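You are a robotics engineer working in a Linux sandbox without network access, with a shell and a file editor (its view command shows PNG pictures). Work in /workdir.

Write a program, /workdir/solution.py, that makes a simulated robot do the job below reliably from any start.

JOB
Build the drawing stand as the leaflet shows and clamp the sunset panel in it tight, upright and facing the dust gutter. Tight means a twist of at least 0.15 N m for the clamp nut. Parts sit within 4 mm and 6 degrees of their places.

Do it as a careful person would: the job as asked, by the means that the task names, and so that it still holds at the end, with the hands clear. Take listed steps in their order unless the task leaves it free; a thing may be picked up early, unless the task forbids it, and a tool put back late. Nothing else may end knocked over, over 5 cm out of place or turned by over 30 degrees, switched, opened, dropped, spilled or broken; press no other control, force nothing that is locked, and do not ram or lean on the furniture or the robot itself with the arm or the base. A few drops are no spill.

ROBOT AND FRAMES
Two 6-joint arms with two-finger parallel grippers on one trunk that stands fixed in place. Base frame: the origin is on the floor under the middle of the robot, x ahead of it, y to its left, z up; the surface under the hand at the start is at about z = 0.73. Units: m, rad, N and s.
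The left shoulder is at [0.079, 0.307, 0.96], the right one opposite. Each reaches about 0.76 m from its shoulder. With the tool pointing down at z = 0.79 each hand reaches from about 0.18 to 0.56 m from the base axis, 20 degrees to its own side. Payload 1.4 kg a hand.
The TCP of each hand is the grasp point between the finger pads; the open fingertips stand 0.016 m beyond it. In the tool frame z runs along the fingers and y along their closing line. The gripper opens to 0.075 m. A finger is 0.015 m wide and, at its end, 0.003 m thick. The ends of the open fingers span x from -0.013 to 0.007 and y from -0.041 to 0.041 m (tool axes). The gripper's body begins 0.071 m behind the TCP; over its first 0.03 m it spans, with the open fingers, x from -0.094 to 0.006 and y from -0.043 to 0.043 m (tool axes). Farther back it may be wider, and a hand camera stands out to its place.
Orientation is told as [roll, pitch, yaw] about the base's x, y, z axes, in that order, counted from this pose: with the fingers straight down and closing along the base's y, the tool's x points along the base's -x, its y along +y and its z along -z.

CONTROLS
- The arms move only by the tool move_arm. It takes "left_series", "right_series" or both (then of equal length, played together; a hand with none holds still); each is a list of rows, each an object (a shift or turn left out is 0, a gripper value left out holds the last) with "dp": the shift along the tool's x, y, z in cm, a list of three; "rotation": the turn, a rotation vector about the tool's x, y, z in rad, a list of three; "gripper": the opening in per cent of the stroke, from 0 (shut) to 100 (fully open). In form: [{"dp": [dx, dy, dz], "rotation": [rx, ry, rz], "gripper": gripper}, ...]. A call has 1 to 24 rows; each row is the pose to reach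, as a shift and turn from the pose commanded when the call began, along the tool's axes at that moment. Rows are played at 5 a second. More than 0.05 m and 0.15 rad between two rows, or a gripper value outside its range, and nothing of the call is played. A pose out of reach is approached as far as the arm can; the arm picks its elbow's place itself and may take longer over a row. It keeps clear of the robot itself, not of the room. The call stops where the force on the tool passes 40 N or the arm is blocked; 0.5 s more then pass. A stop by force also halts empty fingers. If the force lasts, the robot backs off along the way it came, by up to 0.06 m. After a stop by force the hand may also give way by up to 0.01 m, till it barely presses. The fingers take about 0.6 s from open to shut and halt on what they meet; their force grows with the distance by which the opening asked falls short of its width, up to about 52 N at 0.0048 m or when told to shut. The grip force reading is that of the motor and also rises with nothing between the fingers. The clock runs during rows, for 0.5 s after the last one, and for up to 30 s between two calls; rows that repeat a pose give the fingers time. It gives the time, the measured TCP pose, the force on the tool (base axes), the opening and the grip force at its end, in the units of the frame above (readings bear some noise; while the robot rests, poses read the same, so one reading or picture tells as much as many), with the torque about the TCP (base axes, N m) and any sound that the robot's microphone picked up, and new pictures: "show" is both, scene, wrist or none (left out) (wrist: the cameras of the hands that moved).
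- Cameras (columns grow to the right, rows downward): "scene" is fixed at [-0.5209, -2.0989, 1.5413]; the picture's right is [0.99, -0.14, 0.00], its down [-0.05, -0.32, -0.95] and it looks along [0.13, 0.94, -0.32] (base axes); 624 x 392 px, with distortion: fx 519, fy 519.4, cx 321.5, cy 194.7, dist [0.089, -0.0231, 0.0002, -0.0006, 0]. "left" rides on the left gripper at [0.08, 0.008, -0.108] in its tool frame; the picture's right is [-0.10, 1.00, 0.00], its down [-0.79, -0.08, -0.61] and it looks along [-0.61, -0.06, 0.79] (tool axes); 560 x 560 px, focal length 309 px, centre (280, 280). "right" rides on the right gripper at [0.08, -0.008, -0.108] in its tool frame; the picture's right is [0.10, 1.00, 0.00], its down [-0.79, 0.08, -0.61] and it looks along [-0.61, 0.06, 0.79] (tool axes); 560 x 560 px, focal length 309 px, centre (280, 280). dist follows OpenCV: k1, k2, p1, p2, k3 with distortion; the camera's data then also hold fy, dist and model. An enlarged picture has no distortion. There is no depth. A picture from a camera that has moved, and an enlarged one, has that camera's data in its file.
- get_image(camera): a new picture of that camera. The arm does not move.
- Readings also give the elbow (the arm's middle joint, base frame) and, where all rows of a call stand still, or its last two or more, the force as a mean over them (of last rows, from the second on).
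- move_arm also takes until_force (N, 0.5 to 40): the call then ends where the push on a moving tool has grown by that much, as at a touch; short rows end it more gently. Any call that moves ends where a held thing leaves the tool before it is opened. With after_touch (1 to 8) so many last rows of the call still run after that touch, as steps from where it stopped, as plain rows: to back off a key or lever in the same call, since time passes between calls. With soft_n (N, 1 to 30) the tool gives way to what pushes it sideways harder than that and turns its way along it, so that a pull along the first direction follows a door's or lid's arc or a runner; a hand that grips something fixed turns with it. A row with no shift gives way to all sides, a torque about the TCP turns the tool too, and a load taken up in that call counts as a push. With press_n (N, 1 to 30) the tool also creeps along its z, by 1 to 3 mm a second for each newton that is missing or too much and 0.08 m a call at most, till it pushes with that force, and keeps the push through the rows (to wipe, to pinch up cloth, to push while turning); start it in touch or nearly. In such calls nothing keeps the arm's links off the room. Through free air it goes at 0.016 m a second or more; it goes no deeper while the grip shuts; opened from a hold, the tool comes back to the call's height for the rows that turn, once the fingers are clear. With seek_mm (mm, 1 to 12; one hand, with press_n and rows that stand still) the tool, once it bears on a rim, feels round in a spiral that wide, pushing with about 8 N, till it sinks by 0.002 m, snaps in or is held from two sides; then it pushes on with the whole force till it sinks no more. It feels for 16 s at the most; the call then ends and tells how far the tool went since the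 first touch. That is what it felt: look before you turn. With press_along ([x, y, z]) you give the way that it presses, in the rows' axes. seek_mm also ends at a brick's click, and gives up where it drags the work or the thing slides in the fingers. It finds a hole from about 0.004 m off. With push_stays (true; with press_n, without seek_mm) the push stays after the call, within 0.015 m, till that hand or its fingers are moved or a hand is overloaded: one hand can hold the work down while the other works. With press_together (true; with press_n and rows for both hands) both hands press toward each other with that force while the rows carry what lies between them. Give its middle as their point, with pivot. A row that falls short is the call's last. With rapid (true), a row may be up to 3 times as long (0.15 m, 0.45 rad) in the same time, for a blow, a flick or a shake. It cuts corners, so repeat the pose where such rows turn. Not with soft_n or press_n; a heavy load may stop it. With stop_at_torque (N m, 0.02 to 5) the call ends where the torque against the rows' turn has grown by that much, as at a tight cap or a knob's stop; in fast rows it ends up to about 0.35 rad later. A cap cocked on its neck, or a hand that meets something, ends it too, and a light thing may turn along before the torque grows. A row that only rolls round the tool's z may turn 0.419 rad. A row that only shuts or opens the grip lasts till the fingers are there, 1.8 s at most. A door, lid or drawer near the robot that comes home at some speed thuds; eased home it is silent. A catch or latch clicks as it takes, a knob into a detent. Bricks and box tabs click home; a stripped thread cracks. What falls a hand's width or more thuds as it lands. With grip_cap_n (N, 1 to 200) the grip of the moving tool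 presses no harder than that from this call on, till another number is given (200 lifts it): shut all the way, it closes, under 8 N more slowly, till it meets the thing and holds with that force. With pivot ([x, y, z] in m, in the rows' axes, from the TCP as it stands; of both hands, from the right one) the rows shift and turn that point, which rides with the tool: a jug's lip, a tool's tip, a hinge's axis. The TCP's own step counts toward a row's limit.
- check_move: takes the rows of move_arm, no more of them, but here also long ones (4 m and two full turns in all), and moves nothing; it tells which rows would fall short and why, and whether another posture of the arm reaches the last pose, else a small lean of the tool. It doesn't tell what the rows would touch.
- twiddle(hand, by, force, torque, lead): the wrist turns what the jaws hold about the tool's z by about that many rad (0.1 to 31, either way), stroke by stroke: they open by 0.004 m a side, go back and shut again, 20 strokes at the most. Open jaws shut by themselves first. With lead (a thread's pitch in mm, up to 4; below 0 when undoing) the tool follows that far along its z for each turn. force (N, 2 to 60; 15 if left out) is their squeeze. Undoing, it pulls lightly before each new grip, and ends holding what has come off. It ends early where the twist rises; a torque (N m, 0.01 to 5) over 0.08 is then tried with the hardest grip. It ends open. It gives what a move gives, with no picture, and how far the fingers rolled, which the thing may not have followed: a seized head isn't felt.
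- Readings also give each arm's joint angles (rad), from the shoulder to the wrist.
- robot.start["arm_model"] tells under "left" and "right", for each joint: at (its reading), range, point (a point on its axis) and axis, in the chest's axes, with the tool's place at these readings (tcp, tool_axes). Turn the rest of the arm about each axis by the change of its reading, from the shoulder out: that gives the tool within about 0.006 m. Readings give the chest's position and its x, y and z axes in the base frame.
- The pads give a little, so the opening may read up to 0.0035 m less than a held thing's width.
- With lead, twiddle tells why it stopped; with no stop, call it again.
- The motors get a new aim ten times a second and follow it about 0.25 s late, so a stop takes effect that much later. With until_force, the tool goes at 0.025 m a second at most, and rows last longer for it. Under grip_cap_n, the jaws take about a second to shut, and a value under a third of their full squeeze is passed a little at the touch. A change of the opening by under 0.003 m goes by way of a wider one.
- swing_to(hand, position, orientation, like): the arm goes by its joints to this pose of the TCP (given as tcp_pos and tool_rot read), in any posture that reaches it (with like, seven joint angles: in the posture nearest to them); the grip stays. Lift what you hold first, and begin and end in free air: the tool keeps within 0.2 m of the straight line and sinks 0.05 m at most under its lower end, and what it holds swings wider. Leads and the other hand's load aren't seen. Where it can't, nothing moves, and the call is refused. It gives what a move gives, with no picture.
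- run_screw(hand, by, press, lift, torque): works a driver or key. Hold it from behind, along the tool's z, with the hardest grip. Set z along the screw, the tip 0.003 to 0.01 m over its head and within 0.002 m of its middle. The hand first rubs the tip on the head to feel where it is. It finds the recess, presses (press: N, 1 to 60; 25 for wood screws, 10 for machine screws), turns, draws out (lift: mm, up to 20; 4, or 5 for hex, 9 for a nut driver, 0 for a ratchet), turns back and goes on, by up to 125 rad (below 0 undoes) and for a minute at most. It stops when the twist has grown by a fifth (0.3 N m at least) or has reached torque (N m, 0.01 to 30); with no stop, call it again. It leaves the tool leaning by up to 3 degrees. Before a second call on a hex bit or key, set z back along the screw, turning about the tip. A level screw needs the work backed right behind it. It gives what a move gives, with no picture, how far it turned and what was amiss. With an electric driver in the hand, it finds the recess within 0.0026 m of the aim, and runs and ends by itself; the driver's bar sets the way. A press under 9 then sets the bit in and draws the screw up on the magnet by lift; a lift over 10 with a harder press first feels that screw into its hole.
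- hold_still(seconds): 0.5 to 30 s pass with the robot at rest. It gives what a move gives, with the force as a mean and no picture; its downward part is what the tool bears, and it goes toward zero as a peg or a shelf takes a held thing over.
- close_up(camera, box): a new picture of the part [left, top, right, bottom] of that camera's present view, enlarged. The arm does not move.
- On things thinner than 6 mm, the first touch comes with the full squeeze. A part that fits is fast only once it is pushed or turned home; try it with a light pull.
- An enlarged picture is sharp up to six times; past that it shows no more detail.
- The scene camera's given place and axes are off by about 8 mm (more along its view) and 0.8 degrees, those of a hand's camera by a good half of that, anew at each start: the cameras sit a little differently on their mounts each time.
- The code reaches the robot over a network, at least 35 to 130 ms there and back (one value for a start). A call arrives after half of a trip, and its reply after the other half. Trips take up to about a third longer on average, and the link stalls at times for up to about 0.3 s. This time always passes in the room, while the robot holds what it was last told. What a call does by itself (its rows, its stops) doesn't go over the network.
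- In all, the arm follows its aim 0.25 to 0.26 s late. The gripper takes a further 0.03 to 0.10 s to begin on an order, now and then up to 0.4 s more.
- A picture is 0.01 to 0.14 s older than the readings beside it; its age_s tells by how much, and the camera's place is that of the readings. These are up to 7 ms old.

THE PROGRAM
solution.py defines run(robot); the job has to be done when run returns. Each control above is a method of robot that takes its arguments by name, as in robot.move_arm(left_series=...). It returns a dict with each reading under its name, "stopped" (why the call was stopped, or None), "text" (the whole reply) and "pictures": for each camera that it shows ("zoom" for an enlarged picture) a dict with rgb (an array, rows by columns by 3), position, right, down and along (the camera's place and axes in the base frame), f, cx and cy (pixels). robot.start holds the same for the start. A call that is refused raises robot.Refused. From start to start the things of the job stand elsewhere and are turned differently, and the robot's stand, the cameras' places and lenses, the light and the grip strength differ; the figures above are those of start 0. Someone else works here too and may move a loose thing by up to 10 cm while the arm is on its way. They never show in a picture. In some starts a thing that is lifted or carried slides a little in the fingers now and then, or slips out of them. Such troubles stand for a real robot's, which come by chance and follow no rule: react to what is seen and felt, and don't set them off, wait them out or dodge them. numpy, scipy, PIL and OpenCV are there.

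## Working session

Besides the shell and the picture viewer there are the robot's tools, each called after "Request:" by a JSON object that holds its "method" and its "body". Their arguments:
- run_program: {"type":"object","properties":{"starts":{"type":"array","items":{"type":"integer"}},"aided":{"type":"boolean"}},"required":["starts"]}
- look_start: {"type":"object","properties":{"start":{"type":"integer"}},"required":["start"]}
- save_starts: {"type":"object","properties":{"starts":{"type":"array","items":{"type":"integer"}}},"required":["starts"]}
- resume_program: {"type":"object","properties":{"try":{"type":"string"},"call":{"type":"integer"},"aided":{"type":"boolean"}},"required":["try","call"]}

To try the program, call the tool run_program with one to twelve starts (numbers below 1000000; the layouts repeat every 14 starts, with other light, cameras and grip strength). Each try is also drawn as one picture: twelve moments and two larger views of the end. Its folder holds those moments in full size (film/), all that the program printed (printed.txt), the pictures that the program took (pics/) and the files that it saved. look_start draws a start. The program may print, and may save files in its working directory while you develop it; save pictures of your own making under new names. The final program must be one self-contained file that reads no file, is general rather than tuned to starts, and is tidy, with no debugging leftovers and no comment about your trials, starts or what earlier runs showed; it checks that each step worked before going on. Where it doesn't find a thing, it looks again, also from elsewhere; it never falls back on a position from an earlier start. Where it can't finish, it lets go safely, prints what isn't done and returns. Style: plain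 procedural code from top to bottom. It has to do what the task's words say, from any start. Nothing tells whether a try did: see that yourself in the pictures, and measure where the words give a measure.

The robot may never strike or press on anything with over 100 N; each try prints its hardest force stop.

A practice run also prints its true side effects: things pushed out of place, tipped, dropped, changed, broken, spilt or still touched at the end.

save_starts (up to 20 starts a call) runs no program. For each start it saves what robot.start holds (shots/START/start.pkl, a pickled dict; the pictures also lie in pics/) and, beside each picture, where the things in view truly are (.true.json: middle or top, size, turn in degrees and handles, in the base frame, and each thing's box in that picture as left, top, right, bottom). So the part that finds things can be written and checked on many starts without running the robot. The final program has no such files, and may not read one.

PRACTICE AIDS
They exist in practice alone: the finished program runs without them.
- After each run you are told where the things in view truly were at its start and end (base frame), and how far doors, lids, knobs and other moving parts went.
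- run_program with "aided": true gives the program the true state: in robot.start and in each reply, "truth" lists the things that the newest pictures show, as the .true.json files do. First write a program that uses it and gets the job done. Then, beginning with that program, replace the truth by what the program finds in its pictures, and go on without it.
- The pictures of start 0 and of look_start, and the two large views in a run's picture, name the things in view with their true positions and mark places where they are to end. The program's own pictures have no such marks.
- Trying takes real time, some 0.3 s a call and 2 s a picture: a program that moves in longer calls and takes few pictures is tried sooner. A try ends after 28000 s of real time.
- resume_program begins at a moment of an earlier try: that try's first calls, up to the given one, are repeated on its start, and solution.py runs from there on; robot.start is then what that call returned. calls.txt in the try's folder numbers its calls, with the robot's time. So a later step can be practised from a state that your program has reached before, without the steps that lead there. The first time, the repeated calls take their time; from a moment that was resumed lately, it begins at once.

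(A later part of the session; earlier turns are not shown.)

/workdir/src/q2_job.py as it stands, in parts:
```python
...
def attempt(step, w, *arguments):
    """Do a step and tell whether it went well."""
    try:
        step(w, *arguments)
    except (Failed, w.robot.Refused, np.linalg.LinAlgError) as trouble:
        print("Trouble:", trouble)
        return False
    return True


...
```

View /workdir/tmp/a.png

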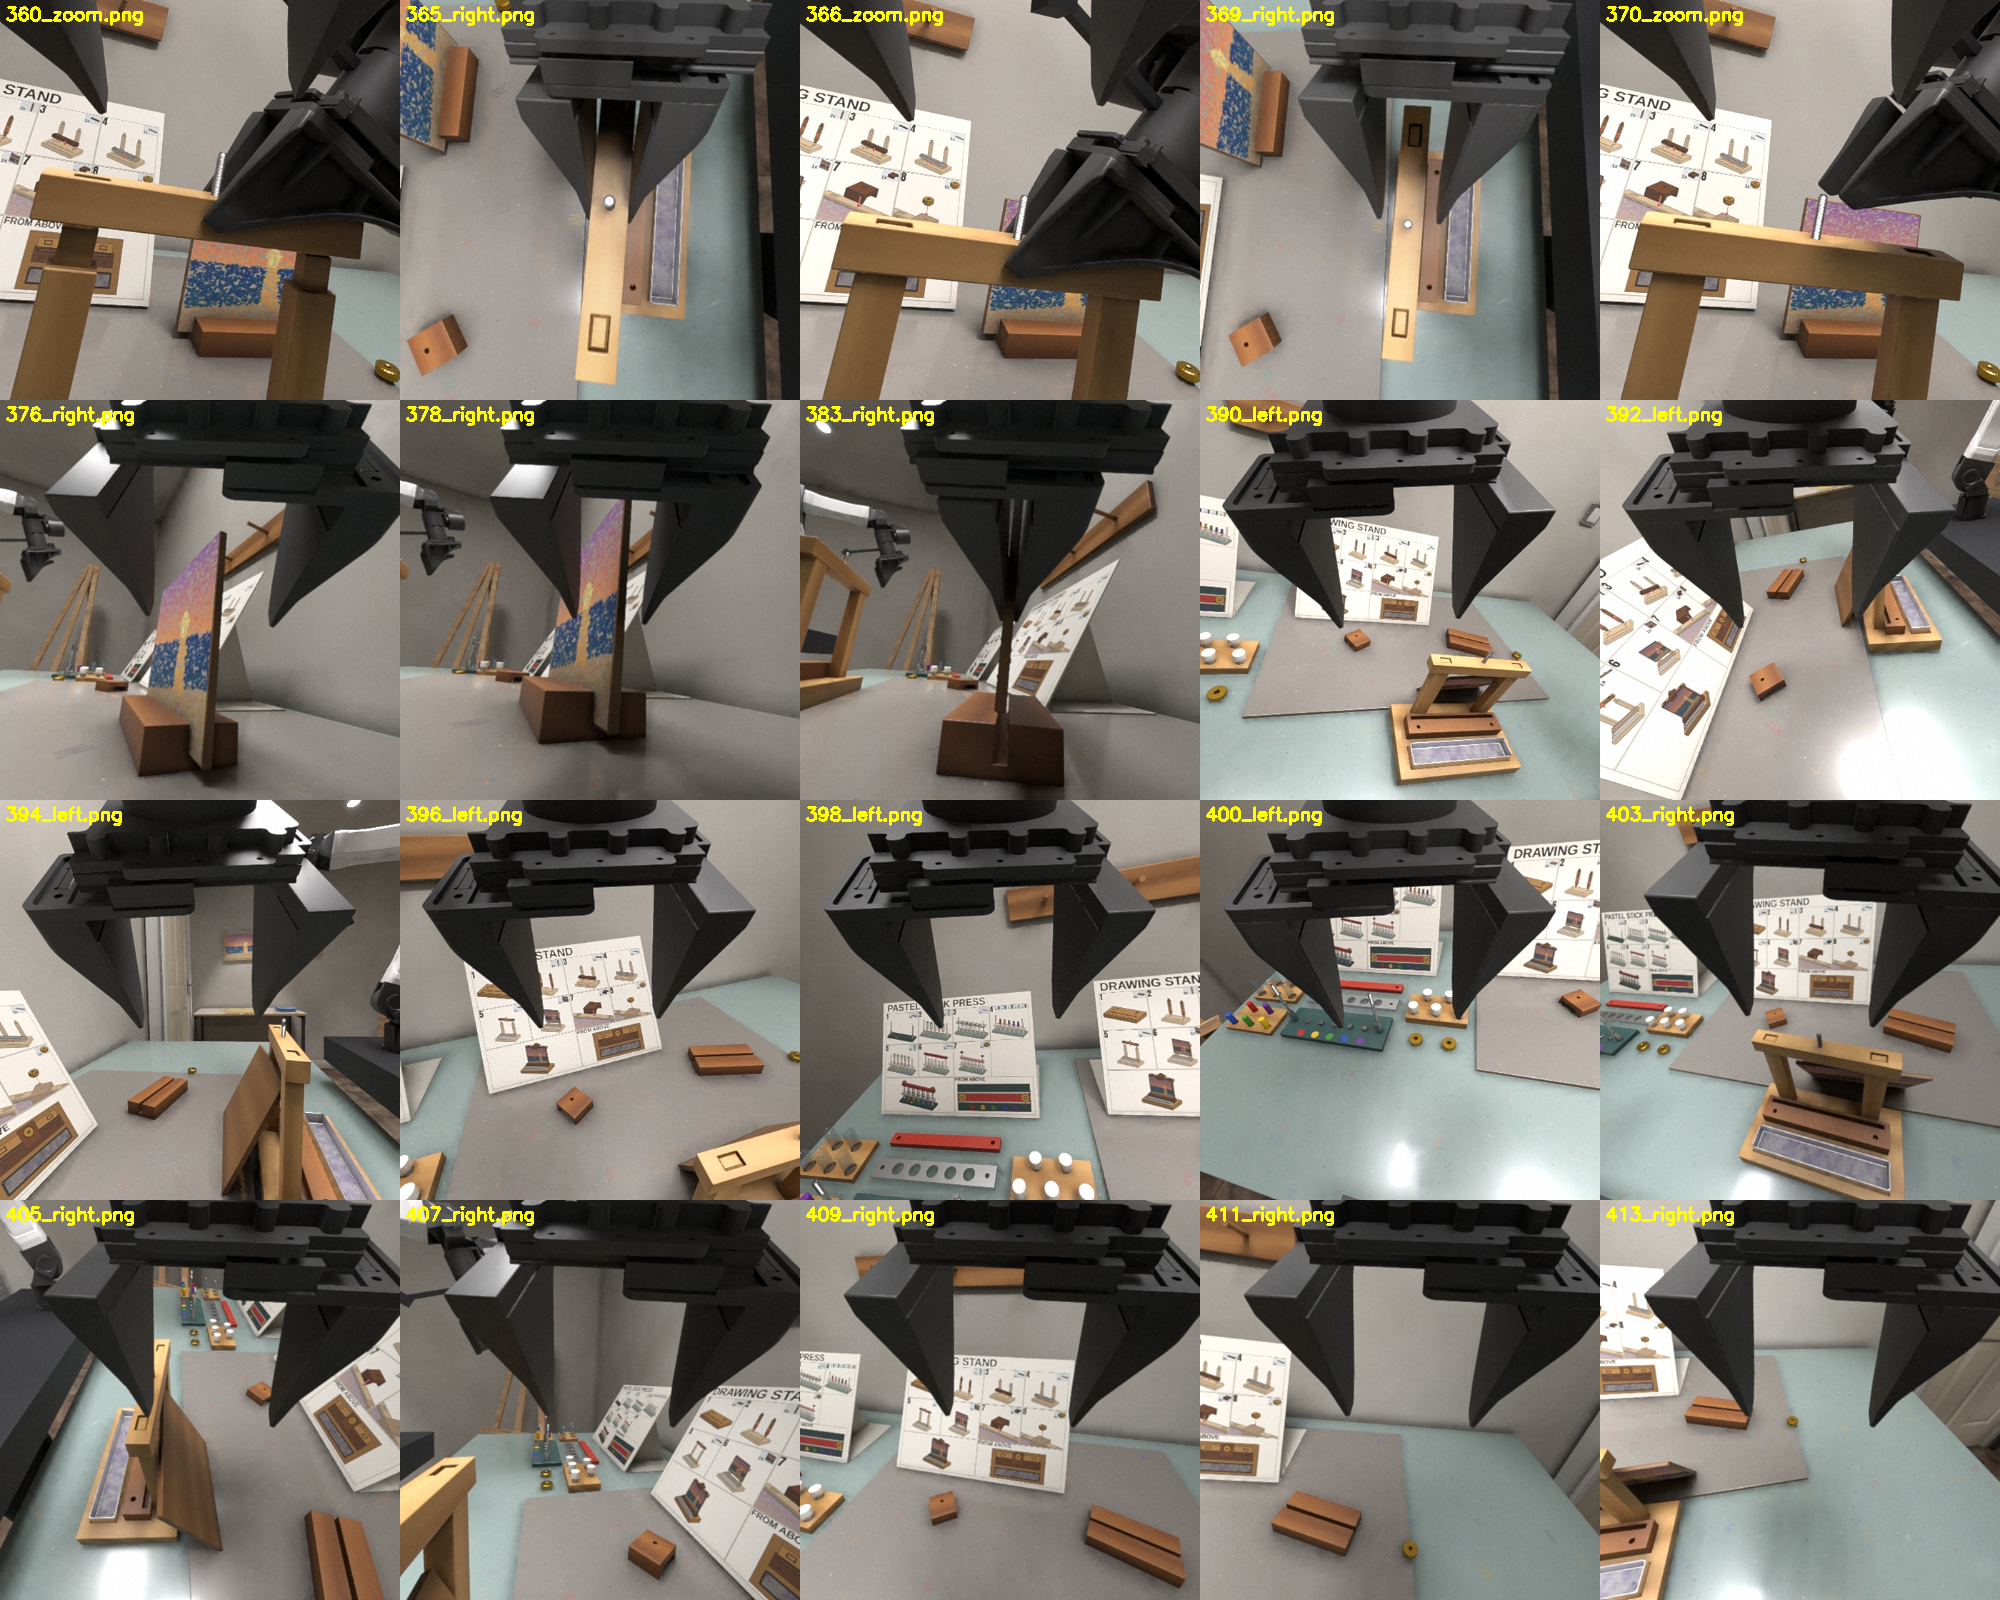

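```bash
cd /workdir; cat src/p7_grasp.py
```

```text
# ---------------------------------------------------------------- taking things and putting them down

def grips_at(point, closing, width, depths, cost=0.0):
    """Tool poses in a thing's frame that pinch it at a point (mm) from all round, closing along the y axis of `closing`."""
    about, depth, flip = (v.ravel() for v in np.meshgrid(np.radians(np.arange(0, 360, 5)), depths, (0, PI)))
    tools = frame(np.array(point) * MM) @ closing @ turn(Z, flip) @ turn(Y, about) @ DOWN @ shift(z=(depth - 16) * MM)
    return [SimpleNamespace(tool=T, width=width * MM, cost=cost + 0.06 * (max(depths) - d)) for T, d in zip(tools, depth)]


def grip_table(fitting, fetching, upright=0.6, let_go_by=0.012):
    """Grips as arrays: those by which a part can be fitted, then those by which it can only be fetched or turned over.

    `upright` is the cost of a radian between the fingers and the part's own downward direction.
    """
    grips = fitting + fetching
    tools, widths, fits = np.array([g.tool for g in grips]), np.array([g.width for g in grips]), np.arange(len(grips)) < len(fitting)
    costs = [g.cost for g in grips] + np.where(fits, upright * np.arccos(np.clip(-tools[:, 2, 2], -1, 1)), 3.2)
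    return SimpleNamespace(tools=tools, widths=widths, costs=costs, fitting=np.flatnonzero(fits),
                           openings=widths + np.where(fits, let_go_by, 0.0035))


BY_X, BY_Y, BY_Z = turn(Z, PI / 2), np.eye(4), turn(X, PI / 2)
GRIPS = {
    "post": grip_table([g for s in (-1, 1) for g in grips_at((0, 0, 85 * s), BY_X, 18, (6, 7), 1.2)
                        + [g for z in (64, 45, 25) for g in grips_at((0, 0, z * s), BY_X, 26, (5, 7), z / 200)]],
                       [g for x in (-5, 5) for z in (-30, 30) for g in grips_at((x, 0, z), BY_Y, 18, [0])], 0),
    "ledge": grip_table([g for x in (0, -15, 15, -30, 30, -44, 44) for g in grips_at((x, 0, 16), BY_Y, 36, (5, 10), abs(x) / 100)],
                        [g for x in (-25, 0, 25) for y in (-9, 9) for g in grips_at((x, y, 12), BY_Z, 24, [0], abs(x) / 100)]
                        + [g for x in (-25, 0, 25) for g in grips_at((x, 0, 8), BY_Y, 36, [0], abs(x) / 100)]),
    "gutter": grip_table([g for x in (0, -25, 25, -55, 55) for g in grips_at((x, 0, 14), BY_Y, 34, (4, 7), abs(x) / 60)],
                         [g for x in (-45, 0, 45) for y in (-9, 9) for g in grips_at((x, y, 10), BY_Z, 20, [0], abs(x) / 100)]
                         + [g for x in (-45, 0, 45) for g in grips_at((x, 0, 7), BY_Y, 34, [0], abs(x) / 100)], let_go_by=0.007),
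    "rail": grip_table([g for x in (0, -20, 20, -40, 40) for g in grips_at((x, 0, 14), BY_Y, 22, (5, 10), abs(x) / 60)],
                       [g for a in range(6) for g in grips_at((0, 0, 38), turn(Z, a * PI / 6), 5, (5, 10))]
                       + [g for x in (-25, 25) for y in (-3, 3) for g in grips_at((x, y, 11), BY_Z, 22, [0])]),
    "panel": grip_table([g for x in (-80, 80) for z in (55, 70, 85, 100) for g in grips_at((x, 0, z), BY_Y, 6, (5, 8))], [], 0, -0.0025),
    "clamp": grip_table([g for y in (0, -12, 12) for g in grips_at((0, y, 17), BY_X, 50, (6, 10), abs(y) / 40)]
                        + [g for x in (0, -12, 12) for g in grips_at((x, 0, 15), BY_Y, 53, (6, 10), abs(x) / 40)],
                        grips_at((0, 0, 10), BY_Y, 53, [3])),
    "nut": grip_table([g for a in range(12) for g in grips_at((0, 0, 9), turn(Z, a * PI / 12), 27, (4, 6))],
                      [g for a in range(6) for g in grips_at((0, 0, 6), turn(Z, a * PI / 6), 27, [2])]),
}
# The hand may come at a light thing askew (about the vertical, and leaning sideways): it turns as the fingers shut.
SKEWS = np.array(list(itertools.product((0, -0.15, 0.15, -0.3, 0.3, -0.45, 0.45), (0, -0.15, 0.15, -0.3, 0.3))))
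PANEL_SKEWS = np.array([(s * swivel, 0) for swivel in np.arange(0, 0.66, 0.05) for s in (-1, 1)])
# A part that is let go at the first of these leans comes to lie on its underside, at the next ones on its side.
LEANS = (0, 0.35, 0.45, 0.7, PI / 2, 1.8, 1.92, 2.0, 2.08, PI)
IN_HAND = [0.002, 0.001, 0.002, 0.02, 0.04, 0.02]
NUDGED = np.array([0.002, 0.002, 0.0002, 0.002, 0.002, 0.015])
JUST_PUT = [0.003, 0.003, 0.001, 0.01, 0.01, 0.03]
ROUGHLY = np.array([0.004, 0.004, 0.003, 0.05, 0.05, 0.04])


def backed_off(tools, distance, towards=(0, 0, 1)):
    """The same tool poses, drawn back between this direction and along the fingers, but not along their closing line."""
    way = towards - tools[..., :3, 2] - (tools[..., :3, 1] @ towards)[..., None] * tools[..., :3, 1]
    return frame(distance * way / norm(way, axis=-1, keepdims=True).clip(0.1)) @ tools


def withdraw(w, hand, distance, pace=0.01, opening=None, towards=(0, 0, 1)):
    """Draw the hand back, as far as the arm can."""
    joints, room = joints_for(hand, backed_off(tool_pose(hand), np.linspace(0, distance, 4)[1:, None], towards))
    go_through(w, hand, joints[:max(np.cumprod(room > -0.02).sum(), 1)], pace, opening=opening)


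def reach_cost(hand, *stages):
    """The cost of nearing a joint's limit, for tool poses given stage by stage; infinite where out of reach."""
    room = np.min([reach(hand, tools)[2] for tools in stages], 0)
    return np.where(room > 0.02, 6 * np.maximum(0.15 - room, 0), np.inf)


def touch_cost(w, hand, costs, openings, without, *stages):
    """Add to finite costs that of coming near anything with the open hand; infinite where it would touch."""
    costs, around = costs.copy(), solids(w, without)
    fingers = len(finger_balls(0))
    for tools, opening in itertools.product(stages, np.unique(openings)):
        chosen = np.isfinite(costs) & (openings == opening)
        if chosen.any():
            balls = arm_balls(hand, reach(hand, tools[chosen])[0], min(opening, STROKE))
            arm_gap, finger_gap = gap_to(balls[:, :-fingers], around), gap_to(balls[:, -fingers:], around)
            costs[chosen] += np.where(np.minimum(arm_gap, finger_gap) > 0.0012, (130 * np.maximum(0.012 - arm_gap, 0)) ** 2, np.inf)
    return costs


def ways_to_take(w, hand, thing, T, chosen, skews):
    """For each chosen grip on a thing at T: the least cost of taking it so, the tool pose, and the opening.

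    Grips like those that were tried before cost a little more.
    """
    grips = GRIPS[thing.kind]
    square = T @ grips.tools[chosen]
    own_costs = grips.costs[chosen].copy()
    for tried in (grips.tools[move.grip] for move in thing.moves if move.hand is hand):
        own_costs += 0.3 * np.exp(-norm(untwist(inv(tried) @ grips.tools[chosen]) / np.repeat([0.03, 0.4], 3), axis=1) ** 2)
    ways = SimpleNamespace(costs=np.full(len(square), np.inf), tools=square.copy(), openings=np.zeros(len(square)))
    for swivel, lean in skews:
        if 4 * abs(swivel) + 6 * abs(lean) > ways.costs.min(initial=np.inf) + 0.7:
            continue
        tips = frame((square @ shift(z=0.01))[:, :3, 3])
        tools = shift(z=0.02 * abs(lean)) @ tips @ turn(Z, swivel) @ inv(tips) @ square
        tools = tools @ shift(z=0.01) @ turn(X, lean) @ shift(z=-0.01)
        effort = own_costs + 4 * abs(swivel) + 6 * abs(lean) + reach_cost(hand, tools, backed_off(tools, 0.05))
        for play_room, extra in ((0.024, 0), (0.012, 0.5)):
            openings = grips.widths[chosen] * (1 + swivel ** 2) + play_room + 0.02 * abs(swivel)
            costs = np.where((effort + extra < ways.costs) & (tools[:, 2, 2] < 0), effort + extra, np.inf)
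            costs = touch_cost(w, hand, costs, openings, (), tools, backed_off(tools, 0.02), backed_off(tools, 0.05))
            better = costs < ways.costs
            ways.costs[better], ways.tools[better], ways.openings[better] = costs[better], tools[better], openings[better]
    return ways


def cost_to_put(w, hand, thing, T, chosen, height):
    """The cost, for each chosen grip, of lowering a thing to T from this height and letting go.

    It is better if the hand's own camera has the thing's foot in view, and not from straight above.
    """
    grips = GRIPS[thing.kind]
    tools = T @ grips.tools[chosen]
    stages = tools, shift(z=height) @ tools, backed_off(tools, 0.03)
    cameras = tools @ hand.mount
    sight = [*T[:2, 3], corners(thing, T)[:, 2].min()] - cameras[:, :3, 3]
    sight /= norm(sight, axis=1)[:, None]
    blind = ((sight * cameras[:, :3, 2]).sum(1) < 0.79) | (sight[:, 2] < -0.95)
    return touch_cost(w, hand, reach_cost(hand, *stages) + 0.4 * blind, grips.openings[chosen], [thing.name], *stages)


def outline_gap(thing, poses, T, bounds):
    """How far, seen from above, a thing at each of these poses stays from a box at T."""
    ours = corners(thing, poses)[..., :2]
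    theirs = apply(T, np.array(list(itertools.product(*bounds))))[:, :2]
    axes = np.concatenate([poses[:, :2, :3], np.broadcast_to(T[:2, :3], (len(poses), 2, 3))], 2) + 1e-9
    axes = axes / norm(axes, axis=1, keepdims=True)
    a, b = ours @ axes, theirs @ axes
    return np.maximum(a.min(1) - b.max(1), b.min(1) - a.max(1)).max(1)


def free_room(w, thing, poses):
    """How far, seen from above, a thing at each of these poses stays from all other things."""
    around = [(place_of(t), t.shape.bounds) for t in known(w) if t is not thing and t.kind != "board"]
    around += [(place_of(w.things["board"]), box) for box in NEIGHBOURS]
    return np.min([outline_gap(thing, poses, *other) for other in around], 0)


def resting_places(w, thing, lying):
    """Where a thing can lie like this on the table or the board, clear of the others and of the site. The panel rests in its block."""
    board, base = w.things["board"], w.things["base"]
    if thing.kind == "panel":
        return slots(w)
    x, y, yaw = (v.ravel() for v in np.meshgrid(np.arange(0.25, 0.54, 0.035), np.arange(-0.54, 0.5, 0.045), np.arange(12) * PI / 6))
    poses = shift(x, y, TABLE_Z) @ turn(Z, yaw) @ lying
    on_board = apply(inv(place_of(board)), corners(thing, poses))
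    on_board = ((abs(on_board[..., 0]) < 0.36) & (on_board[..., 1] > 0.01)).all(1)
    poses[on_board, 2, 3] += BOARD_Z - TABLE_Z
    flat = on_board | (outline_gap(thing, poses, place_of(board), board.shape.bounds) > 0.012)
    room = np.minimum(free_room(w, thing, poses), outline_gap(thing, poses, building_site(w), base.shape.bounds) - 0.01)
    return poses[flat & (room > 0.025)]


def best_move(takes, put_costs, chosen, goal):
    """The cheapest pairing of taking and putting, given both for each hand."""
    moves = []
    for (hand, ways), costs, indices in zip(takes, put_costs, chosen):
        if len(indices):
            k = np.argmin(ways.costs[indices] + costs)
            grip = indices[k]
            moves.append(SimpleNamespace(hand=hand, grip=grip, tool=ways.tools[grip], opening=ways.openings[grip],
                                         cost=ways.costs[grip] + costs[k], goal=goal))
    return min(moves, key=lambda move: move.cost, default=SimpleNamespace(cost=np.inf))


def all_takes(w, thing):
    skews = PANEL_SKEWS if thing.kind == "panel" else SKEWS
    return [(hand, ways_to_take(w, hand, thing, place_of(thing), slice(None), skews)) for hand in w.hands]


def ways_to_lay(thing):
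    """How a thing may hang over level ground when it is let go, the most upright first."""
    return [lying for lean in LEANS for lying in tipped(thing, lean)]


def plan_stop(w, thing, takes, lying, near, final_costs):
    """The best move that lays a thing down like this near a pose, counting the cost, by hand and grip, of fitting it from there."""
    grips, places, best = GRIPS[thing.kind], resting_places(w, thing, lying), SimpleNamespace(cost=np.inf)
    balls = np.array([moved_balls(T, np.r_[ARM_BALLS[6], finger_balls(width)]) for T, width in zip(lying @ grips.tools, grips.openings)])
    take_costs = [np.where((balls[..., 2] - balls[..., 3]).min(1) > 0.0012, ways.costs, np.inf) for _, ways in takes]
    takeable, onward = ([np.argsort(c)[:min(count, np.isfinite(c).sum())] for c in costs]
                        for count, costs in ((40, take_costs), (30, final_costs + grips.costs)))

    def rough(choices, costs):
        by_hand = [reach_cost(hand, places[:, None] @ grips.tools[k[::3]]) + c[k[::3]]
                   for hand, k, c in zip(w.hands, choices, costs)]
        return np.concatenate(by_hand, 1).min(1, initial=20)

    distance = norm(places[:, :2, 3] - near[:2, 3], axis=1)
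    guess = distance + 2 * rough(takeable, take_costs) + rough(onward, final_costs + grips.costs)
    for k in np.argsort(guess + w.random.random(len(guess)) * 0.3)[:25]:
        costs = [cost_to_put(w, hand, thing, places[k], indices, 0.04) for hand, indices in zip(w.hands, takeable)]
        move = best_move(takes, costs, takeable, places[k])
        later = [ways_to_take(w, hand, thing, places[k], indices, SKEWS[:1]).costs + costs[indices]
                 for hand, indices, costs in zip(w.hands, onward, final_costs)]
        move.cost, move.seat = move.cost + 1.5 + distance[k] + np.concatenate(later).min(initial=20), None
        best = min(best, move, key=lambda m: m.cost)
    return best


def plan_aside(w, thing):
    """A move that lays a thing on a free place, the right way up or as nearly so as a hand can turn it."""
    takes, no_fitting = all_takes(w, thing), np.full((2, len(GRIPS[thing.kind].costs)), np.inf)
    for lying in ways_to_lay(thing):
        move = plan_stop(w, thing, takes, lying, place_of(thing), no_fitting)
        if np.isfinite(move.cost):
            return move
    raise Failed(f"no hand can take the {thing.name} where it lies")


def plan_move(w, thing):
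    """How to bring a part to its seat: at once, or by way of a resting place (then the move's `seat` is None)."""
    fit, parent = JOINTS[thing.name], place_of(parent_of(w, thing))
    grips, takes, goal = GRIPS[thing.kind], all_takes(w, thing), parent @ fit.seat
    best, final_costs = SimpleNamespace(cost=np.inf, goal=goal), np.full((2, len(grips.costs)), np.inf)
    for symmetry in SYMMETRIES[thing.kind]:
        costs = [cost_to_put(w, hand, thing, goal @ symmetry, grips.fitting, fit.hover) for hand in w.hands]
        final_costs[:, grips.fitting] = np.minimum(final_costs[:, grips.fitting], costs)
        best = min(best, best_move(takes, costs, [grips.fitting] * 2, goal @ symmetry), key=lambda move: move.cost)
    best.seat = inv(parent) @ best.goal
    if best.cost > 2.5 and thing.kind != "panel":
        best = min(best, plan_stop(w, thing, takes, tipped(thing, 0)[0], goal, final_costs), key=lambda move: move.cost)
    if not np.isfinite(best.cost):
        raise Failed(f"no hand can bring the {thing.name} from where it is to the stand")
    return best


def drawn_into_reach(hand, T, grip):
    """The posture that grips the panel squarely once its side edge has been drawn round as little as is needed."""
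    hinge = frame((T @ shift(-grip[0, 3]))[:3, 3])
    tools = hinge @ turn(Z, 0.6 * PANEL_SKEWS[:, 0]) @ inv(hinge) @ T @ grip
    costs = reach_cost(hand, tools, shift(z=0.035) @ tools) + 10 * abs(PANEL_SKEWS[:, 0])
    if not np.isfinite(costs.min()):
        raise Failed("the panel is too far away")
    return postures_for(hand, tools[costs.argmin()])


def take(w, thing, move):
    """Close a hand on a thing as planned, looking on the way, and lift it. Gives False if a new plan is needed."""
    hand, grips = move.hand, GRIPS[thing.kind]
    aim = inv(place_of(thing)) @ move.tool
    thing.moves.append(move)
    park(w, other_hand(w, hand))
    travel(w, hand, postures_for(hand, backed_off(move.tool, 0.05)), STROKE)
    if thing.fell and lies_otherwise(w, hand, thing):
        return False
    for distance in (0.02, 0):
        add_doubt(w, thing, NUDGED)
        if not look(w, hand, thing) and not look_from_afar(w, other_hand(w, hand), thing):
            raise Failed(f"the {thing.name} is not where it was")
        glide(w, hand, backed_off(place_of(thing) @ aim, distance), 0.008, distance == 0, move.opening)
    if thing.kind == "panel":
        go_through(w, hand, [drawn_into_reach(hand, place_of(thing), grips.tools[move.grip])], 0.004, True, 0.022)
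    set_grip(w, hand, 0)
    if abs(hand.width - grips.widths[move.grip] + 0.001) > 0.004:
        withdraw(w, hand, 0.04, 0.005, move.opening)
        raise Failed(f"the fingers missed the {thing.name}")
    assume(w, thing, hand, tool_pose(hand) @ inv(grips.tools[move.grip]), IN_HAND, tool_pose(hand))
    if thing.kind == "panel":
        glide(w, hand, shift(z=0.035) @ tool_pose(hand), 0.01)
    else:
        withdraw(w, hand, 0.05)
    if not look(w, hand, thing):
        loosen(w, thing, 0.5)
    return True


def gripped_end(hand, thing):
    """Towards which end (-1 or 1) of a thing's x axis the hand is."""
    return math.copysign(1, (inv(place_of(thing)) @ tool_pose(hand))[0, 3])


def let_go(w, hand, thing):
    """Open the fingers and draw them clear: upwards, or sideways off the panel's edge."""
    set_grip(w, hand, max(GRIPS[thing.kind].openings[thing.moves[-1].grip], 0.0072))
    outward = gripped_end(hand, thing) * place_of(thing)[:3, 0]
    withdraw(w, hand, 0.04, towards=outward if thing.kind == "panel" else (0, 0, 1))


def put_down(w, thing, goal):
    """Lay a held thing down. One that leans is set firmly on its edge, and falls over that when it is let go."""
    hand, leans = thing.carrier, lean_of(thing, goal) > 0.3
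    travel(w, hand, postures_for(hand, shift(z=0.035) @ goal @ inv(thing.pose)))
    look(w, hand, thing)
    glide(w, hand, shift(z=-0.001 if leans else 0.001) @ goal @ inv(thing.pose), 0.006)
    assume(w, thing, None, goal, JUST_PUT)
    if leans:
        note_fall(w, thing)
    let_go(w, hand, thing)
    if not leans:
        look(w, hand, thing)


def put_aside(w, thing):
    """Lay a held thing on the nearest free place that its grip allows."""
    hand = thing.carrier
    for lying in ways_to_lay(thing):
        places = resting_places(w, thing, lying)
        costs = reach_cost(hand, places @ inv(thing.pose)) + norm(places[:, :3, 3] - middle(thing), axis=1)
        for place in places[np.argsort(costs)[:60]]:
            if np.isfinite(cost_to_put(w, hand, thing, place, [thing.moves[-1].grip], 0.04)[0]):
                put_down(w, thing, place)
                return
    raise Failed(f"there is no place to lay the {thing.name} down")
```

```bash
cd /workdir; cat src/p9_fit.py
```

```text
# ---------------------------------------------------------------- fitting the parts

def joint(parent, seat, entry, clear=20):
    """A part's seat on its parent, how far above it the two first meet, and how much higher it hangs clear (mm)."""
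    return SimpleNamespace(parent=parent, seat=frame(np.array(seat) * MM), entry=entry * MM, hover=(entry + clear) * MM)


def filled_in(*stages):
    """Columns of numbers that run evenly from stage to stage. Each stage begins with the number of its row."""
    rows, *columns = np.transpose(stages)
    return np.array([np.interp(np.arange(rows[-1] + 1), rows, column) for column in columns])


JOINTS = {"post 1": joint("base", (-70, 40, 105), 20),
          "post 2": joint("base", (70, 40, 105), 20),
          "ledge": joint("base", (0, 12, 30), 14),
          "gutter": joint("base", (0, -35, 25.2), 4.8),
          "rail": joint("base", (0, 40, 180), 20, 28),
          "panel": joint("ledge", (0, 10, 8.5), 15.5),
          "clamp": joint("rail", (0, -7.6, 10), 25, 35),
          "nut": joint("rail", (0, 0, 38), 9, 25)}
# Ways into a seat: how far the leading point is drawn towards the hand, sways to and fro, and is over the rim (mm);
# how far the part leans to the front (rad), and how hard it is pushed down (N).
# The panel's leading corner sways until it catches in the groove, and is then drawn to the groove's end.
STRAIGHT_IN = filled_in((0, 0, 0, 2.5, 0, 0), (4, 0, 0, -0.2, 0, 0.8), (9, 0, 0, -0.8, 0, 2), (19, 0, 0, -1.5, 0, 2),
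                        (23, 0, 0, -4, 0, 1.6))
CORNER_FIRST = filled_in((0, -4, 0, 4.5, 0.14, 0), (2, -4, 5.5, 4, 0.14, 0), (56, -4, 5.5, -2.5, 0.14, 0),
                         (60, -4, 0, -3.5, 0.05, 0), (68, 4, 0, -4, 0, 0), (71, 4, 0, -5, 0, 1))
MOST_DROOP = 0.09
SEATED = np.array([0.0004, 0.0004, 0.0002, 0.003, 0.003, 0.006])


def parent_of(w, thing):
    return w.things[JOINTS[thing.name].parent]


def seat_of(w, thing):
    """Where the thing belongs in its parent's frame, turned (if it is symmetric) the way nearest to how it is now."""
    seats = JOINTS[thing.name].seat @ SYMMETRIES[thing.kind]
    return seats[norm(untwist(inv(place_of(thing)) @ place_of(parent_of(w, thing)) @ seats)[:, 3:], axis=1).argmin()]


def meeting_points(thing, seat):
    """Points, in the thing's frame, where it meets its parent: the lowest, if it comes aslant."""
    if thing.kind in ("clamp", "nut"):
        return apply(inv(seat), JOINTS["nut"].seat[:3, 3] + 0.008 * np.array([[1, 0, 0], [-1, 0, 0]]))
    heights = corners(thing, seat)[:, 2]
    return corners(thing, np.eye(4))[heights < heights.min() + 0.001]


def seat_miss(w, thing, seat):
    """How far these points are from their places, in the parent's axes."""
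    points = meeting_points(thing, seat)
    return apply(inv(place_of(parent_of(w, thing))) @ place_of(thing), points) - apply(seat, points)


def above_seat(w, thing, seat, height, front=0.0):
    """The tool pose that holds the thing this high above its seat."""
    return place_of(parent_of(w, thing)) @ shift(0, -front, height) @ seat @ inv(thing.pose)


def mouth(thing, seat):
    """The middle of where the thing first meets its parent, in the parent's frame."""
    return apply(seat, meeting_points(thing, seat)).mean(0) + [0, 0, JOINTS[thing.name].entry]


def watch_joint(w, hand, thing):
    """Bring a free hand's camera to where it sees the thing meet the stand."""
    parent = parent_of(w, thing)
    mates = [w.things["post 1"], w.things["post 2"]] if thing.kind == "rail" else [parent]
    return go_to_see(w, hand, apply(place_of(parent), mouth(thing, JOINTS[thing.name].seat))[0], [thing, *mates])


def look_from_both(w, hand, thing):
    """Look at the thing and the stand with the hand that fits it and, enlarged, with the other one."""
    parent, base = parent_of(w, thing), w.things["base"]
    around = apply(place_of(parent), mouth(thing, JOINTS[thing.name].seat) + 0.06 * np.r_[np.eye(3), -np.eye(3)])
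    seen = [look(w, hand, thing, parent, base),
            look(w, other_hand(w, hand), thing, parent, base, zoom_on=np.r_[corners(thing), around])]
    return any(seen) and min(parent.trust, base.trust) > 0


def droop(thing):
    """How far (rad) the free end of a held panel has swung down in the fingers."""
    grip = GRIPS[thing.kind].tools[thing.moves[-1].grip]
    return (grip @ thing.pose)[2, 0] * np.sign(grip[0, 3]) if thing.kind == "panel" else 0.0


def level_panel(w, panel, seat):
    """Push a drooping panel level again on the ledge's top, in front of the groove. The wrist yields, so it turns farther."""
    hand, grip = panel.carrier, GRIPS["panel"].tools[panel.moves[-1].grip]
    level = frame((inv(panel.pose) @ shift(z=0.008))[:3, 3], grip[:3, :3]) @ shift(z=-0.008)
    tool = place_of(parent_of(w, panel)) @ shift(0, -0.01, JOINTS["panel"].entry + 0.003) @ aslant(panel, seat, -0.13) @ level
    travel(w, hand, postures_for(hand, shift(z=0.035 + 0.18 * droop(panel)) @ tool))
    look(w, hand, panel, w.things["base"])
    play(w, [(hand, evenly(hand, postures_for(hand, straight(tool_pose(hand), tool)), 0.003))])
    assume(w, panel, hand, tool_pose(hand) @ inv(level), IN_HAND, tool_pose(hand))
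    glide(w, hand, shift(z=0.04) @ tool, 0.005)


def bring_over_seat(w, thing, seat):
    hand, fit = thing.carrier, JOINTS[thing.name]
    front = 0.04 if thing.kind in ("ledge", "panel") else 0
    if droop(thing) > MOST_DROOP:
        level_panel(w, thing, seat)
    travel(w, hand, postures_for(hand, above_seat(w, thing, seat, fit.hover, front)))
    loosen(w, thing, 0.3)
    allow_for_nudges(w)
    look(w, hand, thing, w.things["base"])
    if thing.kind == "panel":
        loosen(w, thing, 0.6)
        look_from_afar(w, other_hand(w, hand), thing)
    if droop(thing) > MOST_DROOP:
        raise Failed("the panel has swung down in the fingers")
    glide(w, hand, above_seat(w, thing, seat, fit.hover - 0.008), 0.008, True)
    watch_joint(w, other_hand(w, hand), thing)
    look_from_both(w, hand, thing)


def line_up(w, thing, seat, start):
    """Look and correct until the thing hangs at `start`, in its parent's frame."""
    hand = thing.carrier
    for _ in range(4):
        points = apply(thing.pose, meeting_points(thing, seat))
        settle(w, hand, above_seat(w, thing, start, 0), points, 0.0008)
        loosen(w, thing, 0.04)
        seen = look_from_both(w, hand, thing)
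        if seen and abs(apply(tool_pose(hand) - above_seat(w, thing, start, 0), points)).max() < 0.0013:
            return
        if not seen:
            watch_joint(w, other_hand(w, hand), thing)
    if not seen:
        w.things["base"].trust = min(w.things["base"].trust, parent_of(w, thing).trust)
        raise Failed(f"the pictures do not show the {thing.name} over its seat")


def enter(w, thing, seat):
    """Line a part up over its seat and feel the way past the rim."""
    hand, point = thing.carrier, meeting_points(thing, seat).mean(0)
    drawn, sway, height, lean, push = CORNER_FIRST if thing.kind == "panel" else STRAIGHT_IN
    way = shift(gripped_end(hand, thing) * drawn * MM, -sway * (np.sin(np.arange(len(sway)) * PI / 4) + 0.25) * MM, height * MM)
    way = way @ frame(mouth(thing, seat)) @ turn(X, lean) @ frame(rotation=seat[:3, :3]) @ frame(-point)
    line_up(w, thing, seat, way[0])
    press_through(w, hand, bearing(hand, above_seat(w, thing, way, 0), apply(thing.pose, point)[0], push))


def has_entered(w, thing, seat):
    miss = seat_miss(w, thing, seat)
    return miss[:, 2].mean() < JOINTS[thing.name].entry - 0.0012 and abs(miss[:, :2]).max() < 0.007


def slide_home(w, thing, seat):
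    """Slide a part down in short steps until it stops."""
    hand, point = thing.carrier, apply(thing.pose, meeting_points(thing, seat)).mean(0)
    relax(w, hand)
    while True:
        x, y, height = seat_miss(w, thing, seat).mean(0)
        heights = np.linspace(height, max(height - 0.005, min(height, 0) - 0.001), 5)
        press_through(w, hand, bearing(hand, above_seat(w, thing, shift(0.8 * x, 0.8 * y) @ seat, heights), point, 1.5))
        if heights[-1] < 0 or seat_miss(w, thing, seat)[:, 2].mean() > height - 0.0025:
            return


def allow_for_nudges(w):
    """The stand may have been shifted on the table, and its parts within their play."""
    add_doubt(w, w.things["base"], 0.5 * NUDGED)
    for part in known(w):
        if part.sits:
            add_doubt(w, part, SEATED * ([3, 3, 1, 3, 2, 1] if part.kind in ("post", "rail") else 1))


def look_at_joint(w, thing):
    """Look again after a push."""
    loosen(w, thing, 0.15)
    allow_for_nudges(w)
    look_from_both(w, thing.carrier, thing)


def aslant(panel, seat, angle):
    """The panel's seat with its free end raised by this angle."""
    end = gripped_end(panel.carrier, panel)
    corner = shift(end * panel.shape.bounds[0, 1])
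    return seat @ corner @ turn(Y, end * angle) @ inv(corner)


def put_into_seat(w, thing, seat):
    """Lower a part into its seat. Where it sticks on the rim, lift it and aim a little to the other side.

    The panel leads with its gripped corner, which is kept against the groove's end until the other one is in.
    """
    hand, offset = thing.carrier, np.zeros(2)
    slanted = aslant(thing, seat, 0.08) if thing.kind == "panel" else seat
    for count in range(7):
        enter(w, thing, shift(*offset) @ slanted)
        if not has_entered(w, thing, slanted):
            look_at_joint(w, thing)
        for angle in (0.08, 0.04) if thing.kind == "panel" and has_entered(w, thing, slanted) else ():
            slide_home(w, thing, shift(0.008 * gripped_end(hand, thing)) @ aslant(thing, seat, angle))
        for near_enough in (0.0022, 0.003, 0.004):
            if has_entered(w, thing, slanted):
                slide_home(w, thing, seat)
                look_at_joint(w, thing)
                if seat_miss(w, thing, seat)[:, 2].max() < near_enough:
                    return
        offset = np.clip(offset - seat_miss(w, thing, slanted)[:, :2].mean(0), -0.003, 0.003) / 2 + w.random.normal(0, 0.0005, 2)
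        offset[0] *= thing.kind != "panel"
        relax(w, hand)
        rise = max(JOINTS[thing.name].entry - seat_miss(w, thing, seat)[:, 2].min(), 0) + 0.005
        press_through(w, hand, postures_for(hand, shift(z=np.linspace(0, rise, 8)) @ tool_pose(hand)))
        if count % 2:
            watch_joint(w, other_hand(w, hand), thing)
    raise Failed(f"the {thing.name} does not go into its seat")


def ease_gutter_in(w, gutter, seat):
    """Let the light gutter find its shallow recess by its own weight.

    It is set down a little behind and beside its place, nudged forward by a finger, and drawn along to the recess's end.
    """
    hand, base, held = gutter.carrier, w.things["base"], inv(gutter.pose)
    beside, loose = -gripped_end(hand, gutter) * seat[0, 0], GRIPS["gutter"].widths[0] + 0.004

    def move(*stages):
        x, y, z = filled_in(*stages) * MM
        press_through(w, hand, joints_for(hand, place_of(base) @ shift(beside * x, y, z) @ seat @ held)[0])

    line_up(w, gutter, seat, shift(0.006 * beside, 0.002, 0.0075) @ seat)
    move((0, 6, 2, 7.5), (3, 6, 2, 4.5))
    assume(w, gutter, base, place_of(base) @ seat, JUST_PUT)
    set_grip(w, hand, loose)
    move((0, 6, 2, 4.5), (2, 6, 0, 2), (9, 6, -7, 2), (11, 6, -7, 2), (15, 6, -0.5, 2))
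    set_grip(w, hand, 0)
    move((0, 6, -0.5, 2), (9, -6.5, 0, 2), (11, -6.5, 0, 2))
    relax(w, hand)
    set_grip(w, hand, loose)
    move((0, -1, 0, 2), (4, -1, 5, 2), (10, -1, -5, 2), (14, -1, 0, 2))


def fit_part(w, thing, seat):
    """Put a held part into its seat and let go."""
    hand, parent = thing.carrier, parent_of(w, thing)
    bring_over_seat(w, thing, seat)
    if thing.kind == "gutter":
        ease_gutter_in(w, thing, seat)
    else:
        put_into_seat(w, thing, seat)
    doubt = [0.003, 0.002, 0.0015, 0.05, 0.015, 0.015] if thing.kind == "gutter" else 4 * SEATED
    assume(w, thing, parent, place_of(parent) @ JOINTS[thing.name].seat, doubt)
    let_go(w, hand, thing)
    if thing.kind == "post":
        set_grip(w, hand, STROKE)


def seems_seated(w, thing):
    miss = seat_miss(w, thing, seat_of(w, thing))
    return abs(miss).max() < 0.008 and miss[:, 2].max() < (0.0024 if thing.kind == "gutter" else 0.004)


def check_seat(w, thing):
    """Look, if need be from several places, whether a part that was let go sits where it belongs."""
    hand = thing.moves[-1].hand
    allow_for_nudges(w)
    for count in range(3):
        if count:
            watch_joint(w, other_hand(w, hand), thing)
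        seen = look_from_both(w, hand, thing)
        if seems_seated(w, thing) and (seen or count and thing.trust > 0.3):
            thing.sits = True
            for part in (w.things[name] for name in JOINTS if w.things[name].sits):
                parent, lean = parent_of(w, part), [1, 1, 1, 15, 15, 1] if part.kind == "panel" else 1
                assume(w, part, parent, place_of(parent) @ JOINTS[part.name].seat, lean * SEATED, place_of(part))
            return
    assume(w, thing, None, place_of(thing), JUST_PUT)
    thing.fell |= not seen
    raise Failed(f"the {thing.name} did not stay in its seat")


def add_part(w, thing):
    """One move towards having a part in its seat: the right way up, to where it can be gripped better, or into the seat."""
    plan = plan_aside if has_tumbled(thing) else plan_move
    if is_hand(thing.carrier) or take(w, thing, plan(w, thing)):
        move = thing.moves[-1]
        if move.seat is None:
            put_down(w, thing, move.goal)
        else:
            fit_part(w, thing, move.seat)
```

```bash
cd /workdir; for d in runs/0[345]*; do n=$(grep -h "Trouble" $d/printed.txt 2>/dev/null | sed 's/ @.*//; s/Trouble: //' | tr '\n' ';' | cut -c1-330); e=$(grep -c "stand is built" $d/printed.txt); echo "$(basename $d) $e $n"; done
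```

```text
030_start0 0 
031_start15 0 the post 1 slipped out of the fingers;a pose is out of the right arm's reach;the post 1 slipped out of the fingers;the right arm did not get there (stopped in row 1 (right hand): the held thing left the tool; the commanded pose is now the measured one);the post 1 does not go into its seat;the fingers missed the post 2;the finger
031_start16 0 the post 2 slipped out of the fingers;the post 2 does not go into its seat;the right arm did not get there (it fell short);the right arm did not get there (stopped in row 4 (right hand): the force on the tool passed its limit at 40 N (the readings are from after the stop); the commanded pose is now the measured one);
031_start17 0 the pictures do not show the rail over its seat;
031_start22 0 the hands lost their hold on the base;a pose is out of the right arm's reach;no hand can bring the panel from where it is to the stand;no hand can bring the panel from where it is to the stand;no hand can bring the panel from where it is to the stand;no hand can bring the panel from where it is to the stand;no hand can bring the
032_start0 0 
032_start11 0 the base is not where it was;the hands cannot bring the base to the building site;the hands cannot bring the base to the building site;the hands cannot bring the base to the building site;the hands cannot bring the base to the building site;the hands cannot bring the base to the building site;the hands cannot bring the base to t
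032_start18 0 the post 1 slipped out of the fingers;
032_start4 0 
033_start16 0 
034_start16 0 
035_start16 0 
037_start0 0 
037_start1 0 
037_start10 0 
037_start13 0 
037_start16 0 
037_start2 0 
037_start6 0 
037_start9 0 
038_start16 0 
039_start0 0 
039_start10 0 
039_start13 0 
039_start16 0 
040_start10 0 
040_start16 0 
040_start6 0 
041_start10 0 
041_start16 0 
042_start19 1 the ledge slipped out of the fingers;a pose is out of the right arm's reach;the rail slipped out of the fingers;
042_start20 0 the gutter is not where it was;the left arm has no free way;the panel is not where it was;the panel is not where it was;the panel is not where it was;the panel is not where it was;the panel is not where it was;the panel is not where it was;
042_start24 1 the nut slipped out of the fingers;
042_start26 0 the hands lost their hold on the base;the left arm has no free way;the ledge slipped out of the fingers;the gutter is not where it was;the gutter does not go into its seat;the left arm has no free way;the gutter does not go into its seat;the left arm has no free way;the rail slipped out of the fingers;the right arm has no free w
043_start25 1 the gutter does not go into its seat;
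043_start27 1 a pose is out of the left arm's reach;a pose is out of the right arm's reach;
043_start28 1 the panel does not go into its seat;the right arm has no free way;
043_start34 0 the gutter does not go into its seat;a pose is out of the right arm's reach;the nut did not stay in its seat;the nut slipped out of the fingers;cannot find the nut;cannot find the nut;cannot find the nut;cannot find the nut;cannot find the nut;cannot find the nut;cannot find the nut;cannot find the nut;cannot find the nut;
044_start26 0 the gutter did not stay in its seat;
044_start27 0 the base is not where it was;the panel does not go into its seat;
044_start28 0 the panel does not go into its seat;
044_start34 0 
045_start28 0 
046_start27 0 
047_start40 1 the nut does not go into its seat;
047_start41 1 no hand can bring the panel from where it is to the stand;
047_start42 1 no hand can bring the panel from where it is to the stand;
047_start48 1 the pictures do not show the clamp over its seat;the left arm did not get there (it fell short);
048_start1 0 
048_start3 0 
048_start4 0 
048_start7 0 the clamp slipped out of the fingers;the rail slipped out of the fingers;
049_start45 1 the clamp is not where it was;
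049_start47 1 
049_start50 0 the ledge slipped out of the fingers;the panel does not go into its seat;a pose is out of the left arm's reach;a pose is out of the left arm's reach;a pose is out of the left arm's reach;a pose is out of the left arm's reach;a pose is out of the left arm's reach;a pose is out of the left arm's reach;a pose is out of the left arm
049_start52 1 
050_start1 0 
050_start2 0 the panel has swung down in the fingers;the panel has swung down in the fingers;the panel has swung down in the fingers;
050_start3 0 
050_start5 0 
051_start1 0 
051_start2 0 the panel has swung down in the fingers;
051_start3 0 
051_start4 0 
052_start43 1 
052_start44 1 
052_start46 1 a pose is out of the left arm's reach;
052_start54 1 the gutter is not where it was;
053_start49 1 
053_start51 1 the base is not where it was;the base is not where it was;the right arm has no free way;the gutter did not stay in its seat;
053_start53 1 the nut slipped out of the fingers;
053_start64 1 a pose is out of the left arm's reach;
054_start55 1 
054_start56 1 the gutter did not stay in its seat;
054_start59 1 the post 1 slipped out of the fingers;
054_start61 1 the rail slipped out of the fingers;
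055_start57 1 
055_start58 1 
055_start60 1 the fingers missed the gutter;the gutter slipped out of the fingers;no hand can bring the gutter from where it is to the stand;the gutter slipped out of the fingers;the panel has swung down in the fingers;the left arm did not get there (it fell short);the nut slipped out of the fingers;
055_start62 1 
055_start63 1 
055_start65 0 cannot find the ledge and the post 2 and the rail and the block and the panel and the clamp and the gutter and the nut;the right arm did not get there (it fell short);the right arm did not get there (it fell short);the right arm did not get there (it fell short);the right arm did not get there (it fell short);the right arm did n
055_start66 1 
055_start67 1 
056_start68 1 the post 1 slipped out of the fingers;the rail slipped out of the fingers;
056_start69 1 
056_start70 1 
056_start71 1 the post 1 slipped out of the fingers;the rail slipped out of the fingers;
056_start72 1 the post 1 slipped out of the fingers;the post 1 is not where it was;the ledge slipped out of the fingers;
056_start73 1 
056_start74 1 the hands lost their hold on the base;
056_start79 1 
057_start75 0 the gutter slipped out of the fingers;the right arm did not get there (it fell short);the panel slipped out of the fingers;
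057_start76 1 the gutter slipped out of the fingers;
057_start77 1 the fingers missed the post 2;the post 2 slipped out of the fingers;
057_start78 1 the hands lost their hold on the base;the left arm did not get there (it fell short);the nut is not on its stud;
057_start80 1 the nut is not where it was;
057_start81 1 
057_start82 1 
057_start83 1 
```

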